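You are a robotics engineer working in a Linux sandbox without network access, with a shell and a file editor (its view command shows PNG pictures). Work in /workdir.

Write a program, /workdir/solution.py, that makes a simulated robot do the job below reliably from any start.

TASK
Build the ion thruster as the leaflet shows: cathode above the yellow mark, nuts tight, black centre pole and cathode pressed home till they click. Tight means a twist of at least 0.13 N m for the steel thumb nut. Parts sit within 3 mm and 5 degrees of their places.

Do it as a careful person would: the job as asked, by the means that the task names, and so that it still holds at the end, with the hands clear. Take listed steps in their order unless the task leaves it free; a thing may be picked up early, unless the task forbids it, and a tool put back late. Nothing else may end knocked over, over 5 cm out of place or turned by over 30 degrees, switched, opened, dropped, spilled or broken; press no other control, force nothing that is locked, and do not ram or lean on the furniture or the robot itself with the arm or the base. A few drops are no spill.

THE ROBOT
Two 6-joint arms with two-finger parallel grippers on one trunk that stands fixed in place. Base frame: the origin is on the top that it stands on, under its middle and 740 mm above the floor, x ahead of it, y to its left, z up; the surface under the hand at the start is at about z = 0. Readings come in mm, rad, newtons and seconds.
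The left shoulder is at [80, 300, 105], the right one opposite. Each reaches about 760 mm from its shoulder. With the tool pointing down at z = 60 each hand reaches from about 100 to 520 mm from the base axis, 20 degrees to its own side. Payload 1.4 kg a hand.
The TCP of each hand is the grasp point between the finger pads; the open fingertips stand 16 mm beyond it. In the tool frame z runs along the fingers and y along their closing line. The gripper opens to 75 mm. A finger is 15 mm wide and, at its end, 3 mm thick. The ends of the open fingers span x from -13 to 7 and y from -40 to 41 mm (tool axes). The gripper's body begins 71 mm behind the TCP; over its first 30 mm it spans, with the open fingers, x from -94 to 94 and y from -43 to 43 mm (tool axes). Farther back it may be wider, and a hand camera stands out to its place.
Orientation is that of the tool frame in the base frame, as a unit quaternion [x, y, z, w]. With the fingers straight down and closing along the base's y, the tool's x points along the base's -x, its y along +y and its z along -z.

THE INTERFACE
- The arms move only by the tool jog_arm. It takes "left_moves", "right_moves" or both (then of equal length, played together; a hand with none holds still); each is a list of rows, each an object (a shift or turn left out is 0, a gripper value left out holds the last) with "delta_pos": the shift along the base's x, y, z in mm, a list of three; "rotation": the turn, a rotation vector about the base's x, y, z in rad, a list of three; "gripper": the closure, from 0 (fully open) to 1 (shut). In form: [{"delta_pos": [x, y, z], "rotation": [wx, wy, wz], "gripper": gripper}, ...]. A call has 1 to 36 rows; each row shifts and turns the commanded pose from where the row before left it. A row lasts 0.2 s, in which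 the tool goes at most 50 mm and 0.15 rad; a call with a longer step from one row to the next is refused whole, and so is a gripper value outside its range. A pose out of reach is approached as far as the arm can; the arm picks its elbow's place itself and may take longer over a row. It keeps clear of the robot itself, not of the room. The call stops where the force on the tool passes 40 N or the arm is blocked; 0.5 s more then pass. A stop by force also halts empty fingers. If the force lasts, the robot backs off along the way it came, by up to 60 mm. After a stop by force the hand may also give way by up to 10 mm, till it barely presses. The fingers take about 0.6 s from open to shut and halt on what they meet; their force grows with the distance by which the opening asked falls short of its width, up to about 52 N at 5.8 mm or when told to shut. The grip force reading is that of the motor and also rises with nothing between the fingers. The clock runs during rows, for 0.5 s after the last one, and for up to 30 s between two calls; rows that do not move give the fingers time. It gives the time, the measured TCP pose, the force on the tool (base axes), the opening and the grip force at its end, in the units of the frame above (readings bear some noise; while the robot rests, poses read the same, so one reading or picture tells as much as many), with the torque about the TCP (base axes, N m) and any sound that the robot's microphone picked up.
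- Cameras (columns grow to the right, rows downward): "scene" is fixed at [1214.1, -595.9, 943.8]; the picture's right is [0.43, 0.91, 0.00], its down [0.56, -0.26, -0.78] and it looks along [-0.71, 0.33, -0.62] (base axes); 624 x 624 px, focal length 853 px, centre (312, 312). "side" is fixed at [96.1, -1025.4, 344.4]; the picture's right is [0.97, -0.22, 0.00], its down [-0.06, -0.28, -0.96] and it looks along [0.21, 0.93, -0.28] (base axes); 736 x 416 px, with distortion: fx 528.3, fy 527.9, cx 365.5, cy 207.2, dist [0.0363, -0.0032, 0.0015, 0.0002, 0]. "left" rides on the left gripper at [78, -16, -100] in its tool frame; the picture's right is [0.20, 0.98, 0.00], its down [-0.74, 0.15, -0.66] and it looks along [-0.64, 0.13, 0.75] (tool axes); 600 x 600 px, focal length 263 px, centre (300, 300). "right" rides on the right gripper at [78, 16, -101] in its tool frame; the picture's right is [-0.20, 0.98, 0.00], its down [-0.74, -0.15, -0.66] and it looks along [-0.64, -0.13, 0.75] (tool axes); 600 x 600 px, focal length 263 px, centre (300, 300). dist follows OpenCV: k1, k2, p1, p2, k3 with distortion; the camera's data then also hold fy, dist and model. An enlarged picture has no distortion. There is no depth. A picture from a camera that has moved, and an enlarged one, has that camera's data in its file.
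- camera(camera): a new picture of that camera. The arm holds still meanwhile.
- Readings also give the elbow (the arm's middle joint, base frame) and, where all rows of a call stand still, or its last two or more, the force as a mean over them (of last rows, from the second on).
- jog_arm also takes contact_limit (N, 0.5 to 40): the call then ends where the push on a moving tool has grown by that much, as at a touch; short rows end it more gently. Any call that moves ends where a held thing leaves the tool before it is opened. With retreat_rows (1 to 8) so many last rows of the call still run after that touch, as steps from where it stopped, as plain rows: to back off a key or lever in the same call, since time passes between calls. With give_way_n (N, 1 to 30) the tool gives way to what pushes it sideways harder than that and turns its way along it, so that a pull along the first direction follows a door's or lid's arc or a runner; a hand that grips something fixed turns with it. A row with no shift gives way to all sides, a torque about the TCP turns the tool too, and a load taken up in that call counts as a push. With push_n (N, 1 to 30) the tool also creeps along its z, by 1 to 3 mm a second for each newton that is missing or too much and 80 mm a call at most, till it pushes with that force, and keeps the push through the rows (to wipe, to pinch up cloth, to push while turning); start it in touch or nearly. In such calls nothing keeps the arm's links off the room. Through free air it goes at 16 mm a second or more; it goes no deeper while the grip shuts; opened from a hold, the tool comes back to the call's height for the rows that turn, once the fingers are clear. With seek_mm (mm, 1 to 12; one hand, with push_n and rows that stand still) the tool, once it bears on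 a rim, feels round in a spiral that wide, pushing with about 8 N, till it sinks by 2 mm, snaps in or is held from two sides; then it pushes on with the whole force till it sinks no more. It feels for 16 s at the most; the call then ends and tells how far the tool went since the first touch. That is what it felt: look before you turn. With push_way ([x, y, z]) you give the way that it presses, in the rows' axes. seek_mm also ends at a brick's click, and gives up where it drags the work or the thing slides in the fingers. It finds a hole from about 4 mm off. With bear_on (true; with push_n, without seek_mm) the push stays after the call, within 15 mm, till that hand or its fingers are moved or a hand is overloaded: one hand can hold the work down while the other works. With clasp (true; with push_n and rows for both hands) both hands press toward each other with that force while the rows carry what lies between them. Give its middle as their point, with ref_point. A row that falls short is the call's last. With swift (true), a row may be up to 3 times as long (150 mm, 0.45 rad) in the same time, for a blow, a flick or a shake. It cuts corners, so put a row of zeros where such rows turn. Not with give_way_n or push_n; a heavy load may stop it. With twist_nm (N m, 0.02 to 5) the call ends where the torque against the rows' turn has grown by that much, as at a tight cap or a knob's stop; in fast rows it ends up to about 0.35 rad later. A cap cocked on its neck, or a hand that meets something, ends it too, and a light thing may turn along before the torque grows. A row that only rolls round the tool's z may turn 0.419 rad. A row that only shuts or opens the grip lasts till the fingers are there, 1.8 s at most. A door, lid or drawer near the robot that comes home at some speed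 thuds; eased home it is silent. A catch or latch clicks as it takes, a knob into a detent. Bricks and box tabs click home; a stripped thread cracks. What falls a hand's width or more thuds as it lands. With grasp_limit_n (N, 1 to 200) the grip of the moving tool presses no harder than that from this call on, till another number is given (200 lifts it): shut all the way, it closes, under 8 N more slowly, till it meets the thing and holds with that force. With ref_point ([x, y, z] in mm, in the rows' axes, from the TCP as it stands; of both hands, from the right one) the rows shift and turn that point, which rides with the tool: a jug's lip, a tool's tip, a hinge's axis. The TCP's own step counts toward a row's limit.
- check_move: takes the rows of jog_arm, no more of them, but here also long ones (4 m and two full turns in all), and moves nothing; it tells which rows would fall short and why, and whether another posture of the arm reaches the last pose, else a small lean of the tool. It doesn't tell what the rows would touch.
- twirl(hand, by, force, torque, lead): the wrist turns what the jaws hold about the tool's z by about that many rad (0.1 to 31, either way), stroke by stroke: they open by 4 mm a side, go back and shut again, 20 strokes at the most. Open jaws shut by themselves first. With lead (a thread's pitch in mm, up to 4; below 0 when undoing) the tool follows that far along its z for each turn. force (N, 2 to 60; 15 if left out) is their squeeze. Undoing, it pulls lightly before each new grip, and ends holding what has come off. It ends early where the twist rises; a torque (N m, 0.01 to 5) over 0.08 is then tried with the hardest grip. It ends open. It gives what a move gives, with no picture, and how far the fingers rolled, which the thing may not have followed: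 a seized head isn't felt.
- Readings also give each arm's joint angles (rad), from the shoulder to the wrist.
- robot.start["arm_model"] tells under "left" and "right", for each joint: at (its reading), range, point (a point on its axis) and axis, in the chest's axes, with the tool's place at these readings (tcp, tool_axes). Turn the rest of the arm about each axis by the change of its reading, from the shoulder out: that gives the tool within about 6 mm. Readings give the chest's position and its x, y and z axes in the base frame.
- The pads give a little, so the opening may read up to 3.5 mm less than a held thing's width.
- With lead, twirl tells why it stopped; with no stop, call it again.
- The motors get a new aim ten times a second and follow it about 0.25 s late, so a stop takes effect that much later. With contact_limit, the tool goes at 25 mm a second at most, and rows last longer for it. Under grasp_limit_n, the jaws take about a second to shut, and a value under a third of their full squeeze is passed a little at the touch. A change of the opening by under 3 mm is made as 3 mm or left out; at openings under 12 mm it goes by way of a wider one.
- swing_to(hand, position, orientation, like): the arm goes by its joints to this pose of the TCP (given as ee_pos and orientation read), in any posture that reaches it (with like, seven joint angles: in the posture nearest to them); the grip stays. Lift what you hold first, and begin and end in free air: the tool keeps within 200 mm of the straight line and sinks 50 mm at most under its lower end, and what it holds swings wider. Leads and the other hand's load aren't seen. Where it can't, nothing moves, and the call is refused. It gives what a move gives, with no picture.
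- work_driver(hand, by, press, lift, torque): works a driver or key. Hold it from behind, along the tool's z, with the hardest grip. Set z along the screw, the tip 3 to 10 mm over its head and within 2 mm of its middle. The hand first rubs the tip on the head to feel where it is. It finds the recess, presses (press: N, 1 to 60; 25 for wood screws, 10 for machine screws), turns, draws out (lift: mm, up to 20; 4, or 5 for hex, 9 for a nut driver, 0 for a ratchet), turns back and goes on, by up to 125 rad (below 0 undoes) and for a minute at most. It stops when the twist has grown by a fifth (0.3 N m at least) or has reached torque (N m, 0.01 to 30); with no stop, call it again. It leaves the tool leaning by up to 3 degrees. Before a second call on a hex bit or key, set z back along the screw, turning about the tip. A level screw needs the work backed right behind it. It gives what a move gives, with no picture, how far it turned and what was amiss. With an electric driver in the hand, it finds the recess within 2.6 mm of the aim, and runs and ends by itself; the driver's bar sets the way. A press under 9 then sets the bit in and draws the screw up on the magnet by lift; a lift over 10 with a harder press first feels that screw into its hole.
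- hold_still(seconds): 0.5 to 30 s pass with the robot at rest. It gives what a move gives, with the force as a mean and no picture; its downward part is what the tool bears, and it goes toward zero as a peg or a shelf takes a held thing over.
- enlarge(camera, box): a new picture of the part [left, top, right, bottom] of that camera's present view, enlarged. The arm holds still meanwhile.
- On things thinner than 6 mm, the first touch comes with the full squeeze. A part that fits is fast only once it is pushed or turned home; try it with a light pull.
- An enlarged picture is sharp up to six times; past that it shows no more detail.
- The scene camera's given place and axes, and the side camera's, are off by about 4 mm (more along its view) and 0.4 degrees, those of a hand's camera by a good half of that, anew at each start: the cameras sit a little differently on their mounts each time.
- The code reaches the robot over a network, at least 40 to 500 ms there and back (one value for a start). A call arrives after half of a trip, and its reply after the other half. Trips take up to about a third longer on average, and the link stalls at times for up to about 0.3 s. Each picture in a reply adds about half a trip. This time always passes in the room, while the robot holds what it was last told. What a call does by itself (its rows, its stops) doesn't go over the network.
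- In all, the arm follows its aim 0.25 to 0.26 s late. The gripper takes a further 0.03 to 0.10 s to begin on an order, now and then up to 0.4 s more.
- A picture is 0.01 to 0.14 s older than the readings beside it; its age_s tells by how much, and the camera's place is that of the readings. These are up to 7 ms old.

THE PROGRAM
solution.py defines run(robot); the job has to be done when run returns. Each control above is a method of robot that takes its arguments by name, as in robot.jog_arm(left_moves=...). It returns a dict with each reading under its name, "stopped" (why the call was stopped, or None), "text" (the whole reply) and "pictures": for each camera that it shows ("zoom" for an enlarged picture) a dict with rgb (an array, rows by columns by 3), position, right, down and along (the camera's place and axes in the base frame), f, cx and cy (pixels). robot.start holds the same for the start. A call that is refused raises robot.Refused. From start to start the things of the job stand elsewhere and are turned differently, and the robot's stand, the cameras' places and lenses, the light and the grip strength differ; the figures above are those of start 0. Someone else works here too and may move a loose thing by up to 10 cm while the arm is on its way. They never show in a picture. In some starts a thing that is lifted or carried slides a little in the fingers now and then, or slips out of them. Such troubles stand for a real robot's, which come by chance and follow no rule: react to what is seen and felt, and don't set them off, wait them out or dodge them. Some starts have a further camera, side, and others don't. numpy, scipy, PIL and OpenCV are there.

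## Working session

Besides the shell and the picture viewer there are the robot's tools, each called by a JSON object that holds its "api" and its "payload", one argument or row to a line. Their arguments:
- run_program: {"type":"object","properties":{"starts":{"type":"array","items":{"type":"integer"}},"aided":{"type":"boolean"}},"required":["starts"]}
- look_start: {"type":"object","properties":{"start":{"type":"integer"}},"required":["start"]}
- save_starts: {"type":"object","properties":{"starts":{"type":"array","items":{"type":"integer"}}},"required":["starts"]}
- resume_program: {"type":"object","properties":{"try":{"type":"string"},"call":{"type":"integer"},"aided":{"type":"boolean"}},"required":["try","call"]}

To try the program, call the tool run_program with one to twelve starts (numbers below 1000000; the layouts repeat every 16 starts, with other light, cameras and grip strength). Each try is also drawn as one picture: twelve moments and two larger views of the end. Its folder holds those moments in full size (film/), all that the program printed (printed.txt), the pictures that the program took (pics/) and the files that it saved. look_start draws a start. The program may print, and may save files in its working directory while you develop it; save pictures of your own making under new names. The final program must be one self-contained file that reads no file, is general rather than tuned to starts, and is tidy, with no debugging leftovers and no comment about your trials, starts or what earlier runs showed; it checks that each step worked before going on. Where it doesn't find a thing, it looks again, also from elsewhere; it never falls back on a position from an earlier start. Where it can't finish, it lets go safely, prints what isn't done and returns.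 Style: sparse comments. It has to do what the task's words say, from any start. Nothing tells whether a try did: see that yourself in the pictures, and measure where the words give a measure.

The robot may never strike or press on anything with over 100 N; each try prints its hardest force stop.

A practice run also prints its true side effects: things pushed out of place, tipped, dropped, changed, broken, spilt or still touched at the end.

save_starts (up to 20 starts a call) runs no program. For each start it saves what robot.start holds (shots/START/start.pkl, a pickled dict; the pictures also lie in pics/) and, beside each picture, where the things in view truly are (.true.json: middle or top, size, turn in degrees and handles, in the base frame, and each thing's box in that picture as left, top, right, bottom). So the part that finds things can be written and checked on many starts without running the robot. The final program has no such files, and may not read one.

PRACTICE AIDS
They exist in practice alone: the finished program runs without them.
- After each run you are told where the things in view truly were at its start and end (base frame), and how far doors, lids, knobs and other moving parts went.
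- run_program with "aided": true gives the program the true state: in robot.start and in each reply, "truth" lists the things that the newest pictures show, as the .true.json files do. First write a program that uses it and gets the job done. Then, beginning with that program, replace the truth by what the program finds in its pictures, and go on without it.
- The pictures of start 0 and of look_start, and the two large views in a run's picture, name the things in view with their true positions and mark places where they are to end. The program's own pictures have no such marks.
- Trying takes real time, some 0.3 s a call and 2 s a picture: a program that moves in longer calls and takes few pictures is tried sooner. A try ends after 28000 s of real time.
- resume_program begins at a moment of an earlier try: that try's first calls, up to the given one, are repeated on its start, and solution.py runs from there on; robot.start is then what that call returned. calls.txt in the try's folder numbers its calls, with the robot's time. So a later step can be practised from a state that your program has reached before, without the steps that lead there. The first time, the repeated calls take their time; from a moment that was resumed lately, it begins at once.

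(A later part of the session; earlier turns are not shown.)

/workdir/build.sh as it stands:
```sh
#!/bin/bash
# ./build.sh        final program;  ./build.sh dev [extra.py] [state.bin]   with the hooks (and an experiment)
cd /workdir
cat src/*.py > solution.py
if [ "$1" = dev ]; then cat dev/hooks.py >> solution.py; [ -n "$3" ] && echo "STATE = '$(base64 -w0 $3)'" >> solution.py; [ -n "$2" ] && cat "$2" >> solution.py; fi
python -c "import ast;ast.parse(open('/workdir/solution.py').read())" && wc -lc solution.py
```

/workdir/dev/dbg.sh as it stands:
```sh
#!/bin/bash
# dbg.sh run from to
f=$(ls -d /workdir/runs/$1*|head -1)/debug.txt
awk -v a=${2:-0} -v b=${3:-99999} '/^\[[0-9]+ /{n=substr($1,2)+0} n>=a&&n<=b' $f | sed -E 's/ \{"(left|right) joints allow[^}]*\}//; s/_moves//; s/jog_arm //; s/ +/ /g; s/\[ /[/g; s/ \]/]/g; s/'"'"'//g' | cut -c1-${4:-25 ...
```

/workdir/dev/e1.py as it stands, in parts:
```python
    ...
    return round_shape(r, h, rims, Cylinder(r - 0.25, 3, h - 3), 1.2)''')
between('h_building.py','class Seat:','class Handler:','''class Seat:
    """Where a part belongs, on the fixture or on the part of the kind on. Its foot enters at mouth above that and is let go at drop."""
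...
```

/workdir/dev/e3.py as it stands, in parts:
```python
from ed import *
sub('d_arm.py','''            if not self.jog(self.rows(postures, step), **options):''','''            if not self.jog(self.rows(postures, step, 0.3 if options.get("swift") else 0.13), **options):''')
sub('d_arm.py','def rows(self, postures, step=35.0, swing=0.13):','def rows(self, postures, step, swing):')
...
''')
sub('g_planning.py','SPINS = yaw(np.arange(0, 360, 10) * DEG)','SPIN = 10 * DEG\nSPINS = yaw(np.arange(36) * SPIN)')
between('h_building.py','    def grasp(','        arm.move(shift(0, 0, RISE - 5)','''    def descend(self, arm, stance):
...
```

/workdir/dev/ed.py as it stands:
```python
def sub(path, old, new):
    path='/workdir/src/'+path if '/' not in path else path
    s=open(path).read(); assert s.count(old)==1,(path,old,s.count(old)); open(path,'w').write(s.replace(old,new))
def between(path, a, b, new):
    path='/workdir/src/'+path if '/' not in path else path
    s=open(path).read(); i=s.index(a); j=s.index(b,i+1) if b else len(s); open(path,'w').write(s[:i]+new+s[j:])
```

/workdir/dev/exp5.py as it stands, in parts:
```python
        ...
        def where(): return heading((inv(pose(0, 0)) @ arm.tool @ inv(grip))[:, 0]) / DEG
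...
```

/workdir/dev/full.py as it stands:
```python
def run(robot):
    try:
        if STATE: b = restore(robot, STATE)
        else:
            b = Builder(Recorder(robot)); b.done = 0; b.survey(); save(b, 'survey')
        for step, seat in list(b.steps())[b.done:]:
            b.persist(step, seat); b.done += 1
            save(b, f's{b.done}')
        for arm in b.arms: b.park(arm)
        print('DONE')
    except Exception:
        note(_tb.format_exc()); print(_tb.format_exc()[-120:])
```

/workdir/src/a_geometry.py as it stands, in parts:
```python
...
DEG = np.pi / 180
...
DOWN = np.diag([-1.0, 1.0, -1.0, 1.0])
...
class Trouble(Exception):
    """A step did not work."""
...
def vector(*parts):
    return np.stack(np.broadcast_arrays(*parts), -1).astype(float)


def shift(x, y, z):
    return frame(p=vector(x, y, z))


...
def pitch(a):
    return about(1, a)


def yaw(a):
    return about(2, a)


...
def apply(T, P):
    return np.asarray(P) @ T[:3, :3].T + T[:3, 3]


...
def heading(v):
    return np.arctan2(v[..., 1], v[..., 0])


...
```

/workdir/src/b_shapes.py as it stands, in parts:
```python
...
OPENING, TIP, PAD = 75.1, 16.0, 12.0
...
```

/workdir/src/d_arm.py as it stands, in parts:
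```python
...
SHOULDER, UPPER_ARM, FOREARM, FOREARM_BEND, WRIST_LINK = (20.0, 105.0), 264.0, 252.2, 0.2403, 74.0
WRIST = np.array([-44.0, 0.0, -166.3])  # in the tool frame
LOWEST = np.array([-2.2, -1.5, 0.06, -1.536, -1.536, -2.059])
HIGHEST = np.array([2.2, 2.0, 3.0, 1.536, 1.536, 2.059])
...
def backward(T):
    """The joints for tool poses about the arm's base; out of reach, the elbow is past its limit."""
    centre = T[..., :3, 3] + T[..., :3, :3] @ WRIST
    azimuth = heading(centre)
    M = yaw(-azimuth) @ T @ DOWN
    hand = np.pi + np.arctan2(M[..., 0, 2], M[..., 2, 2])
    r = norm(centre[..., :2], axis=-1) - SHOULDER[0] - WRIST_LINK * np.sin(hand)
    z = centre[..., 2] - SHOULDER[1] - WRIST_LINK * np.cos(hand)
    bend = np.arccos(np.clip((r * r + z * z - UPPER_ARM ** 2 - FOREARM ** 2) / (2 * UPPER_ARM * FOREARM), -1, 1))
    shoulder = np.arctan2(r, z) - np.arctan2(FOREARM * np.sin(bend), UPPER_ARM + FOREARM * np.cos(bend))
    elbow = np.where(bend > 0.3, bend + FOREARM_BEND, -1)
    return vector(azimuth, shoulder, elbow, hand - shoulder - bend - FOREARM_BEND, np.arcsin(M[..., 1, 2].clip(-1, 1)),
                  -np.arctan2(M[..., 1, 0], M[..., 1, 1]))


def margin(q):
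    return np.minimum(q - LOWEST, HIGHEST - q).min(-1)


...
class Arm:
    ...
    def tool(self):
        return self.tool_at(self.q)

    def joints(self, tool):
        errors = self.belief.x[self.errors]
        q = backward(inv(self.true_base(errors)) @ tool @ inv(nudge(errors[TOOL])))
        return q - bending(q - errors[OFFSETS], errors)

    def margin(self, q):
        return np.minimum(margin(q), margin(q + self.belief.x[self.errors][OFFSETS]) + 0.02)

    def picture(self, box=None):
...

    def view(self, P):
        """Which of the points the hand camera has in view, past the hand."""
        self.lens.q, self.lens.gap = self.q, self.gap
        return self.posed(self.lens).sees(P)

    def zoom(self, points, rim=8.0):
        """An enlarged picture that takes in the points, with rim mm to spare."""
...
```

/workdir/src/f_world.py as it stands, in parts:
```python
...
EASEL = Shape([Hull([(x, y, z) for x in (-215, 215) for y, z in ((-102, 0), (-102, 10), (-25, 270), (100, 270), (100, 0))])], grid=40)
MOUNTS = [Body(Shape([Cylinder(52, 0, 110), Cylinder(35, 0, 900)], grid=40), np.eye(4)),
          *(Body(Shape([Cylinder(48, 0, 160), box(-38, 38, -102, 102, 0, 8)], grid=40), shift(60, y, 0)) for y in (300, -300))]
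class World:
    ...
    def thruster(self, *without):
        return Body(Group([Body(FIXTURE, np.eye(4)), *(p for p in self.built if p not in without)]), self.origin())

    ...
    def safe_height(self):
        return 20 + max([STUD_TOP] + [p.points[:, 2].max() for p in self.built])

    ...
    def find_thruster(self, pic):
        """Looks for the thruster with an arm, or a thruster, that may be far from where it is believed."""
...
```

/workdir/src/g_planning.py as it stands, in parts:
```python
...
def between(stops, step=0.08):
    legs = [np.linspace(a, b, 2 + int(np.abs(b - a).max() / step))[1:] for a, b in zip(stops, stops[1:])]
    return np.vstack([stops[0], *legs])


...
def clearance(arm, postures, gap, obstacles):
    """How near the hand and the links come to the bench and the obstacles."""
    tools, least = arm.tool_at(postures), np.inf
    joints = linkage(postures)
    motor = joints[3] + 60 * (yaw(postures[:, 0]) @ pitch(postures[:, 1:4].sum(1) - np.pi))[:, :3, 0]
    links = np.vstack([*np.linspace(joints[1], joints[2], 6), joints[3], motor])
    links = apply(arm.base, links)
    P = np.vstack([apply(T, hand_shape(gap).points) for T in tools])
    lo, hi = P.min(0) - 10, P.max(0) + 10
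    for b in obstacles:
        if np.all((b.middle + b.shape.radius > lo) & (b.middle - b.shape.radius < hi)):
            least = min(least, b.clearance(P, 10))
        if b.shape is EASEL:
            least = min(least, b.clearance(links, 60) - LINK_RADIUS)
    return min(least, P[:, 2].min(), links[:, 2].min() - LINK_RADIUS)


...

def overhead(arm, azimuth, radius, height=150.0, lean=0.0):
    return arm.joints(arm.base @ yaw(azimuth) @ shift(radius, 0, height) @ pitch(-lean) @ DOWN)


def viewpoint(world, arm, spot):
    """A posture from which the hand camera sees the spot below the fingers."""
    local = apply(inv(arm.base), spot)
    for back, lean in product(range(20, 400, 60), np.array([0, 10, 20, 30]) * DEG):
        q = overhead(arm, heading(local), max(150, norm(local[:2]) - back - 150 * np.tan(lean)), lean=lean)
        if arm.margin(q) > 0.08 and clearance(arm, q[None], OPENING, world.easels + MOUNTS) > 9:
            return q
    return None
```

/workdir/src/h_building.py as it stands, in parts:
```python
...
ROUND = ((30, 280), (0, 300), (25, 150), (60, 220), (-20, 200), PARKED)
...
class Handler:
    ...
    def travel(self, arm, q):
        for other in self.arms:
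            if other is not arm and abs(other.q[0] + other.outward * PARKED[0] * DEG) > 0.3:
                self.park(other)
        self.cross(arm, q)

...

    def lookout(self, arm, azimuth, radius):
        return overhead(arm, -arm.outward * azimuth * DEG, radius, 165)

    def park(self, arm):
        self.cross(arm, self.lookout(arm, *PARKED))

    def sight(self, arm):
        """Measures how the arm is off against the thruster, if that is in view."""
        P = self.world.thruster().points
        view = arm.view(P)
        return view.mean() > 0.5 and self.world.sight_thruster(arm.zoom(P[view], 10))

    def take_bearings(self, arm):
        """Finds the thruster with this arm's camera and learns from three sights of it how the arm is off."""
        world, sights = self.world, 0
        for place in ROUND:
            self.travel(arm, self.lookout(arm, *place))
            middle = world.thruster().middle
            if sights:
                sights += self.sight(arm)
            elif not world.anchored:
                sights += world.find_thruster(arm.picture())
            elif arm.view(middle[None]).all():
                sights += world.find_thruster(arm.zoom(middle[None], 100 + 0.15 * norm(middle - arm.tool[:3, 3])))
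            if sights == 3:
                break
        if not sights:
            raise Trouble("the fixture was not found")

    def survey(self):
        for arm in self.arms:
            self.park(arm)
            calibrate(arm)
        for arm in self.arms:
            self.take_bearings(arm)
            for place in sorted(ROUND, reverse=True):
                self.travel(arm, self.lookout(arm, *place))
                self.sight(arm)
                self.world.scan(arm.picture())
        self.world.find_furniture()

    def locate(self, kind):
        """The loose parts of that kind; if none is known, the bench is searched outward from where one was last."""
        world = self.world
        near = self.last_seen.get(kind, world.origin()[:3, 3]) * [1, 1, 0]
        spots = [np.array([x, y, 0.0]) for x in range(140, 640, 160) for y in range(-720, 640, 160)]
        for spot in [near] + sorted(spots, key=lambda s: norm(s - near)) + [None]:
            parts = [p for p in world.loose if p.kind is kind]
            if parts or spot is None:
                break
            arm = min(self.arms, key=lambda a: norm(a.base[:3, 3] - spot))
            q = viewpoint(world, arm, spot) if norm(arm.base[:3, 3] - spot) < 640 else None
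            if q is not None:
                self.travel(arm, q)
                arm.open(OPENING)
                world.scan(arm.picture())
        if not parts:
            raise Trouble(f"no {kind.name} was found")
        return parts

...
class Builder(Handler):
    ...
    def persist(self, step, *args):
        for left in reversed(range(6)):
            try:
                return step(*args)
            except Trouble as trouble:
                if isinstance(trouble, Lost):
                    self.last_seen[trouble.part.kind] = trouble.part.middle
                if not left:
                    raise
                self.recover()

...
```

```bash
cd /workdir && dev/dbg.sh 020_start3 90 135 210; echo ...; dev/dbg.sh 020_start3 321 334 210
```

```text
[90 128s] scan 2.1s + [] - []
[90 129s] SAVED 90 survey
[90 129s] mount seat small coil[0. 0. 38.]
[90 129s] fetch seat small coil[0. 0. 38.]
[90 129s] locate small coil
[90 129s] locate -> [small coil@[406. 188. 21.]]
[90 129s] plan small coil@[406. 188. 21.] site[357. -48. 38.]
[90 130s] plan -> opt(cost=0.39 arm=left above=[-0.32 0.25 1.74 0.86 0.01 0.06] part=small coil@[406. 188. 21.] goal=site[357. -48. 38.])
[91 134s] {left: 18} [402.3 187.6 139.8] F [-1.2 0. -0.2] M [0.02 0.02 0.01] gap 75.1 0.0 
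[92 136s] scan 1.4s + [] - []
[92 137s] grasp left small coil@[408. 187. 22.] [-3.3 0. 38.5 0. 164. 0.] opt(cost=0.04 above=[-0.32 0.25 1.73 0.86 0.01 0.06] gap=37.00)
[93 138s] {left: 1} [402.1 186.7 139.8] F [-1.2 -0.6 -1.8] M [0.01 0. 0.] gap 37.1 0.0 
[94 139s] {left: 3} [406.6 186.8 74.7] F [-3.1 0.6 0.2] M [-0.02 -0.04 -0.02] gap 37.1 0.1 
[95 140s] fit inspect match small coil 0.90/238 [-0.39 -0.19 -0.05 0.21 -0.28 -0.] at [407.1 187.4 4.] f=1410
[96 141s] {left: 3, contact_limit: 12} [404.6 189. 51.] F [-0.4 -0.2 0.6] M [-0.01 0.04 0.] gap 37.1 0.0 
[97 142s] fit inspect match small coil 0.95/237 [0.11 0.12 -0.38 0.04 0.02 -0.] at [407. 187.5 3.6] f=1435
[98 142s] {left: 1, contact_limit: 12} [404.8 187.6 44.3] F [0. 0.2 0.4] M [0. 0.05 -0.01] gap 37.1 0.0 
[99 145s] {left: 1, grasp_limit_n: 50} [404.8 188.4 43.5] F [-1.2 0.7 -0.3] M [0.01 -0.01 0.01] gap 21.8 45.0 
[100 147s] {left: 3} [404.5 188.2 73.2] F [-0.2 0.2 -1.8] M [-0.04 -0.02 0.] gap 21.8 45.2 
[100 147s] fetch -> left
[100 147s] bring left .
[101 153s] {left: 17} [355.4 -48. 160.9] F [-2.9 2.9 -3.] M [-0.02 0.01 -0.01] gap 21.8 45.4 
[102 154s] fit sight_thruster measure thruster 0.90/545 [2.43 1.79 3.83 0.3 -0.49 0.14] at [358.4 -50.9 3.8] f=526
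[103 155s] fit bring check_hold small coil 0.94/177 [0.86 -0.03 -0.35 -0.01 -2.41 0.01] at [356.1 -48.4 117.5] f=1214
[103 155s] bring TROUBLE the small coil cant be put there as it is held
[103 155s] mount TROUBLE the small coil cant be put there as it is held
[103 155s] recover
[103 155s] put_aside left
[103 155s] set_down left site[156. -4. 0.]
[103 155s] bring left .
[104 162s] {left: 15} [152.9 1.6 163.2] F [0.3 -1.9 -0.1] M [0. 0. 0.02] gap 21.8 44.8 
[105 163s] {left: 1} [153.3 -1.2 165.9] F [0. -1.6 0.] M [0.03 -0.02 0.03] gap 21.8 44.8 
[106 164s] fit sight_thruster measure thruster 0.77/560 [2.36 0.74 0.86 -0.01 -0.32 0.05] at [356.4 -51.1 0.9] f=658
[107 165s] fit bring check_hold small coil 0.89/177 [-0.09 -0.01 0.12 0.01 -0.07 -0.] at [156.1 -8.9 122.5] f=1214
[107 165s] bring -> opt(cost=0.04 above=[-1.27 0.13 1.88 0.87 0.04 0.15] gap=37.00)
[108 167s] {left: 4} [154.5 -8.8 76.8] F [-0.6 1.9 -0.6] M [0.01 0.02 0.] gap 21.8 44.6 
[109 169s] {left: 3, contact_limit: 12} [154.6 -7.6 51.2] F [-0.9 -0.3 -0.1] M [0.02 0. 0.01] gap 21.8 45.1 
[110 171s] {left: 6, contact_limit: 6} [154.6 -6.5 44.4] F [0.5 0.1 -0.6] M [0. -0.02 0.01] gap 21.8 44.4 {stopped: row 6 (left hand): the force on the tool changed by as much as was asked; the commanded po, st
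[111 172s] {left: 1} [155.6 -7. 44.4] F [-0.4 0.8 -0.7] M [0. 0.02 0.03] gap 36.8 0.1 
[112 173s] {left: 3} [155.9 -7.2 73.4] F [0.2 -0.2 -1.7] M [-0.07 -0.03 0.01] gap 36.8 0.1 
[112 173s] mount seat small coil[0. 0. 38.]
[112 173s] fetch seat small coil[0. 0. 38.]
[112 173s] locate small coil
[112 173s] locate -> [small coil@[156. -4. 18.]]
[112 173s] plan small coil@[156. -4. 18.] site[356. -49. 38.]
[112 173s] plan -> opt(cost=0.39 arm=right above=[1.19 0.08 1.96 0.9 -0.03 0.01] part=small coil@[156. -4. 18.] goal=site[356. -49. 38.])
[113 176s] {left: 31} [182.2 483.4 165.5] F [-0.2 0.3 -0.1] M [0.02 0.02 -0.01] gap 36.8 0.0 
[114 180s] {right: 27} [164.8 -27.2 131.4] F [0.8 0. 1.4] M [-0.03 0.01 0.] gap 75.1 0.1 
[115 183s] scan 1.8s + [] - []
[115 183s] grasp right small coil@[158. 3. 18.] [-3.3 0. 38.5 0. 164. 0.] opt(cost=0.05 above=[1.19 0.1 1.93 0.9 -0.03 0.01] gap=37.00)
[116 185s] {right: 1} [164.6 -26.8 131.4] F [-0.2 0.4 0.4] M [-0.01 -0.04 -0.02] gap 37.1 0.0 
[117 185s] {right: 4} [166.2 -21.1 70.2] F [-1.4 -1.3 0.] M [-0.02 -0.01 -0.02] gap 37.1 0.0 
[118 186s] fit inspect match small coil 0.86/239 [0.14 0.22 0.63 0.04 -1.18 0.] at [158. 3.2 0.6] f=1410
[119 188s] {right: 3, contact_limit: 12} [163.8 -21.2 44.4] F [0.8 0.5 0.4] M [-0.02 0.01 -0.02] gap 37.1 0.0 
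[120 188s] fit inspect match small coil 0.93/237 [-0.72 2.03 0.28 0.14 0.71 0.] at [155.7 2.3 0.2] f=1410
[121 189s] {right: 1, contact_limit: 12} [163.2 -20.3 39.2] F [-0.7 -1.6 -0.1] M [-0.01 -0.02 -0.02] gap 37.1 0.0 
[122 190s] {right: 1, grasp_limit_n: 50} [163.3 -19.8 39.5] F [1. 2.1 0.7] M [-0.05 0.04 0.03] gap 22.0 44.6 
[123 192s] {right: 3} [163.1 -21.9 67.8] F [0.9 1. -0.5] M [0.04 -0.01 -0.02] gap 22.0 44.9 
[124 193s] {right: 1} [164.4 -18.6 69.5] F [-0.5 -0.8 -1.4] M [0. 0. 0.] gap 22.0 45.2 
[124 193s] fetch -> right
[124 193s] bring right .
[125 195s] {right: 13} [165.9 -19.6 156.] F [1.2 2.1 1.] M [-0.04 0.01 0.04] gap 0.0 44.1 {stopped: row 5 (right hand): the held thing left the tool, stopped in row 5 (right hand): the held thing left the tool;
[125 195s] bring TROUBLE the small coil slipped out of the fingers
[125 195s] mount TROUBLE the small coil slipped out of the fingers
[125 195s] recover
[125 195s] mount seat small coil[0. 0. 38.]
[125 195s] fetch seat small coil[0. 0. 38.]
[125 195s] locate small coil
[126 199s] {right: 28} [209.4 -463.5 164.8] F [-0.5 0.3 0.1] M [0.01 0.03 -0.01] gap 0.0 43.6 {right hand out of reach, approached as far as the arm can: row 28 (row 28: joint 4 at its end (1 is at the shoulder
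[127 200s] {right: 1} [203.5 -465.8 164.] F [-0.2 0.3 0.6] M [0.03 -0.02 0.02] gap 0.0 44.0 {right hand out of reach, approached as far as the arm can: row 1 (row 1: joint 4 at its end (1 is at the shoulder); s
[128 200s] {right: 1} [201.1 -467.5 164.] F [0.4 -1.4 -0.4] M [0.03 0. -0.01] gap 0.0 44.3 {right hand out of reach, approached as far as the arm can: row 1 (row 1: joint 4 at its end (1 is at the shoulder); sh
[129 201s] {right: 1} [199.6 -467.4 163.2] F [0.5 -0.5 0.1] M [0. -0.02 0.] gap 0.0 43.9 {right hand out of reach, approached as far as the arm can: row 1 (row 1: joint 4 at its end (1 is at the shoulder); shor
[130 205s] {left: 29} [152.5 22.6 155.] F [-0.6 2.2 -1.] M [0.01 0.03 0.01] gap 36.8 0.0 
[131 206s] {left: 1} [152.2 22.7 155.1] F [-1.3 -0.8 -0.4] M [0.03 0.04 -0.02] gap 74.8 0.1 
[132 209s] scan 2.2s + [small coil@[79. 9. 18.] 0.81] - []
[132 209s] locate -> [small coil@[79. 9. 18.]]
[132 209s] plan small coil@[79. 9. 18.] site[356. -49. 38.]
[132 233s] plan -> opt(cost=1.61 arm=left above=[-1.23 0.05 2.04 1.02 0.71 1.59] part=small coil@[79. 9. 18.] goal=site[156. -4. 0.])
[133 250s] {left: 28} [83.1 6.1 154.4] F [0.8 -0.2 0.2] M [0.05 0.02 0.01] gap 74.8 0.0 
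[135 255s] fit inspect match cathode 0.33/210 [-0.13 0.06 3.93 0.13 -3.5 0.] at [-217.2 130.8 7.5] f=1579
[135 255s] fit inspect match cathode 0.34/210 [-0.42 0.04 4.91 0.15 -3.73 0.] at [-218.1 131.1 7.2] f=1579
...
[321 526s] fit sight_thruster measure thruster 0.71/541 [-0.11 -0.08 -1.04 0.25 0.24 -0.11] at [355.7 -49.1 -1.] f=1081
[321 526s] fit g examine large coil 0.86/195 [0.37 -0.21 0.16 -0.11 -0.18 -0.] at [396.5 -14.7 38.2] f=1081
[321 526s] examine -> 0.16
[321 526s] SAVED 321 s7
[321 526s] mount seat large coil[-38. -38. 38.]
[321 526s] fetch seat large coil[-38. -38. 38.]
[321 526s] locate large coil
[321 526s] locate -> [large coil@[411. 262. 25.], large coil@[483. 224. 25.]]
[321 526s] plan large coil@[483. 224. 25.] site[321. -8. 38.]
[321 527s] plan -> opt(cost=0.38 arm=left above=[-0.18 0.5 1.37 0.97 -0. 0.03] part=large coil@[483. 224. 25.] goal=site[321. -8. 38.])
[322 529s] {left: 25} [479.2 222.7 139.7] F [0.4 -0.5 0.4] M [0.02 0.02 0.02] gap 36.0 0.1 
[323 531s] scan 0.9s + [] - []
[323 531s] grasp left large coil@[483. 226. 25.] [-3.3 0. 42.5 0. 164. 0.] opt(cost=0.04 above=[-0.18 0.5 1.37 0.97 -0. 0.03] gap=42.00)
[324 532s] {left: 1} [480.6 223.2 140.5] F [-0.7 0.2 -0.1] M [0.03 -0.03 0.01] gap 41.8 0.2 
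[325 532s] {left: 2} [481.7 225.3 78.5] F [0.6 0.3 0.3] M [0. 0.06 0.02] gap 41.8 0.1 
[326 533s] fit inspect match large coil 0.91/274 [0.28 0.18 -0.59 0.18 -0.49 0.] at [483.2 225.7 3.4] f=1273
[327 533s] {left: 3, contact_limit: 12} [480.3 225. 55.5] F [-0.4 0.3 0.1] M [-0.03 0.02 0.01] gap 41.8 0.1 
[328 534s] fit inspect match large coil 0.96/273 [-0.06 -0.34 -0.63 0. 0.04 0.] at [483.1 225.4 3.] f=1294
[329 535s] {left: 1, contact_limit: 12} [481.7 224.8 47.1] F [1.1 -0.3 1.3] M [0.01 0.02 0.03] gap 41.8 0.0 
[330 536s] {left: 1, grasp_limit_n: 50} [481.2 225.2 46.2] F [-1.1 1.4 -0.3] M [0.03 -0.02 0.03] gap 27.3 44.6 
[331 537s] {left: 3} [481.7 226.1 73.4] F [-3.8 0. -1.7] M [0.05 -0.03 -0.01] gap 27.3 44.1 
[332 537s] {left: 1} [481.4 225.7 75.8] F [2.3 0.4 -1.3] M [0.05 0.01 -0.06] gap 27.3 43.9 
[332 537s] fetch -> left
[332 537s] bring left .
[333 539s] {left: 12} [455. 151.8 169.9] F [-0.6 -0.1 0.6] M [-0.02 0.01 0.01] gap 0.0 39.1 {stopped: row 6 (left hand): the held thing left the tool, heard: thud, stopped in row 6 (left hand): the held thing l
[333 539s] bring TROUBLE the large coil slipped out of the fingers
[333 539s] mount TROUBLE the large coil slipped out of the fingers
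[333 539s] recover
[333 539s] mount seat large coil[-38. -38. 38.]
[333 539s] fetch seat large coil[-38. -38. 38.]
[333 539s] locate large coil
[333 539s] locate -> [large coil@[411. 262. 25.]]
[333 539s] plan large coil@[411. 262. 25.] site[321. -8. 38.]
[333 539s] plan -> opt(cost=0.39 arm=left above=[-0.11 0.21 1.77 0.86 0.02 0.09] part=large coil@[411. 262. 25.] goal=site[321. -8. 38.])
[334 540s] {left: 7} [409.1 263.1 139.7] F [1.5 -1.2 0.3] M [0.01 0.02 -0.03] gap 0.0 39.2 
```

```bash
cd /workdir && cp -r src bak/src_020 && cd dev && cat > /tmp/e.py <<'EOF'
from ed import *
sub('d_arm.py','LOWEST = np.array([-2.2, -1.5, 0.06, -1.536','LOWEST = np.array([-2.2, -1.5, 0.42, -1.536')
sub('d_arm.py','''    elbow = np.where(bend > 0.3, bend + FOREARM_BEND, -1)
    return vector(azimuth, shoulder, elbow, hand - shoulder - bend - FOREARM_BEND, np.arcsin(M[..., 1, 2].clip(-1, 1)),
                  -np.arctan2(M[..., 1, 0], M[..., 1, 1]))
''','''    elbow = bend + FOREARM_BEND
    return vector(azimuth, shoulder, elbow, hand - shoulder - elbow, np.arcsin(M[..., 1, 2].clip(-1, 1)),
                  -np.arctan2(M[..., 1, 0], M[..., 1, 1]))
''')
sub('d_arm.py','''    return np.minimum(q - LOWEST, HIGHEST - q).min(-1)
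''','''    """How far the joints are from their limits; the last bend of the elbow adds little reach."""
    return np.minimum((q - LOWEST) * [1, 1, 0.3, 1, 1, 1], HIGHEST - q).min(-1)
''')
sub('d_arm.py','''    def view(self, P):
        """Which of the points the hand camera has in view, past the hand."""
        self.lens.q, self.lens.gap = self.q, self.gap
''','''    def view(self, P, q=None):
        """Which of the points the hand camera has in view, past the hand."""
        self.lens.q, self.lens.gap = (self.q, self.gap) if q is None else (q, OPENING)
''')
sub('g_planning.py','if b.shape is EASEL:','if b.shape.hi[2] > 200:')
between('g_planning.py','def overhead(',None,'''def overhead(arm, azimuth, radius, height=150.0, lean=0.0):
    return arm.joints(arm.base @ yaw(azimuth) @ shift(radius, 0, height) @ pitch(-lean) @ DOWN)


def viewpoints(world, arm, spot, nearest=20):
    """Different postures from which the hand camera sees the spot, the nearest first."""
    local, used = apply(inv(arm.base), spot), []
    for back, aside, lean in product(range(nearest, 460, 60), (0, 0.35, -0.35), np.array([0, 10, 20, 30]) * DEG):
        q = overhead(arm, heading(local) + aside, max(150, norm(local[:2]) - back - 150 * np.tan(lean)), world.safe_height() + 30, lean)
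        if (arm.margin(q) > 0.08 and all(np.abs(q - u).max() > 0.3 for u in used) and arm.view(spot[None], q).all()
                and clearance(arm, q[None], OPENING, world.easels + MOUNTS) > 9):
            used.append(q)
            yield q


''')
between('h_building.py','    def lookout(','    def park(','''    def lookout(self, arm, azimuth, radius):
        postures = overhead(arm, -arm.outward * azimuth * DEG, radius, 165, np.arange(0, 30, 3) * DEG)
        return postures[np.argmax(arm.margin(postures) > 0.08)]

''')
between('h_building.py','    def take_bearings(','    def survey(','''    def take_bearings(self, arm):
        """Finds the thruster with this arm's camera and learns from three sights of it how the arm is off."""
        world, sights = self.world, 0
        middle = world.thruster().middle
        for q in viewpoints(world, arm, middle, 140) if world.anchored else [self.lookout(arm, *place) for place in ROUND]:
            self.travel(arm, q)
            if sights:
                sights += self.sight(arm)
            elif world.anchored:
                sights += world.find_thruster(arm.zoom(middle[None], 100 + 0.15 * norm(middle - arm.tool[:3, 3])))
            else:
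                sights += world.find_thruster(arm.picture())
            if sights == 3:
                break
        return sights > 0

''')
sub('h_building.py','''        for arm in self.arms:
            self.take_bearings(arm)
            for place''','''        for arm in [arm for arm in self.arms if not self.take_bearings(arm)]:
            self.take_bearings(arm)
        if not self.world.anchored:
            raise Trouble("the fixture was not found")
        for arm in self.arms[::-1]:
            for place''')
sub('h_building.py','q = viewpoint(world, arm, spot) if norm','q = next(viewpoints(world, arm, spot), None) if norm')
sub('h_building.py','''                if not left:
                    raise''','''                if not left or "was found" in str(trouble):
                    raise''')
EOF
python /tmp/e.py 2>&1 || PYTHONPATH=$PYTHONPATH:. python /tmp/e.py; cd .. && ./build.sh dev dev/full.py
```

```text
Traceback (most recent call last):
  File "/tmp/e.py", line 1, in <module>
    from ed import *
ModuleNotFoundError: No module named 'ed'
 1900 88444 solution.py
```

```bash
cd /workdir && cat > dev/e <<'EOF'
#!/bin/bash
cd /workdir/dev && (echo "from ed import *"; cat) | python -
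EOF
chmod +x dev/e
```

```text
(no output)
```

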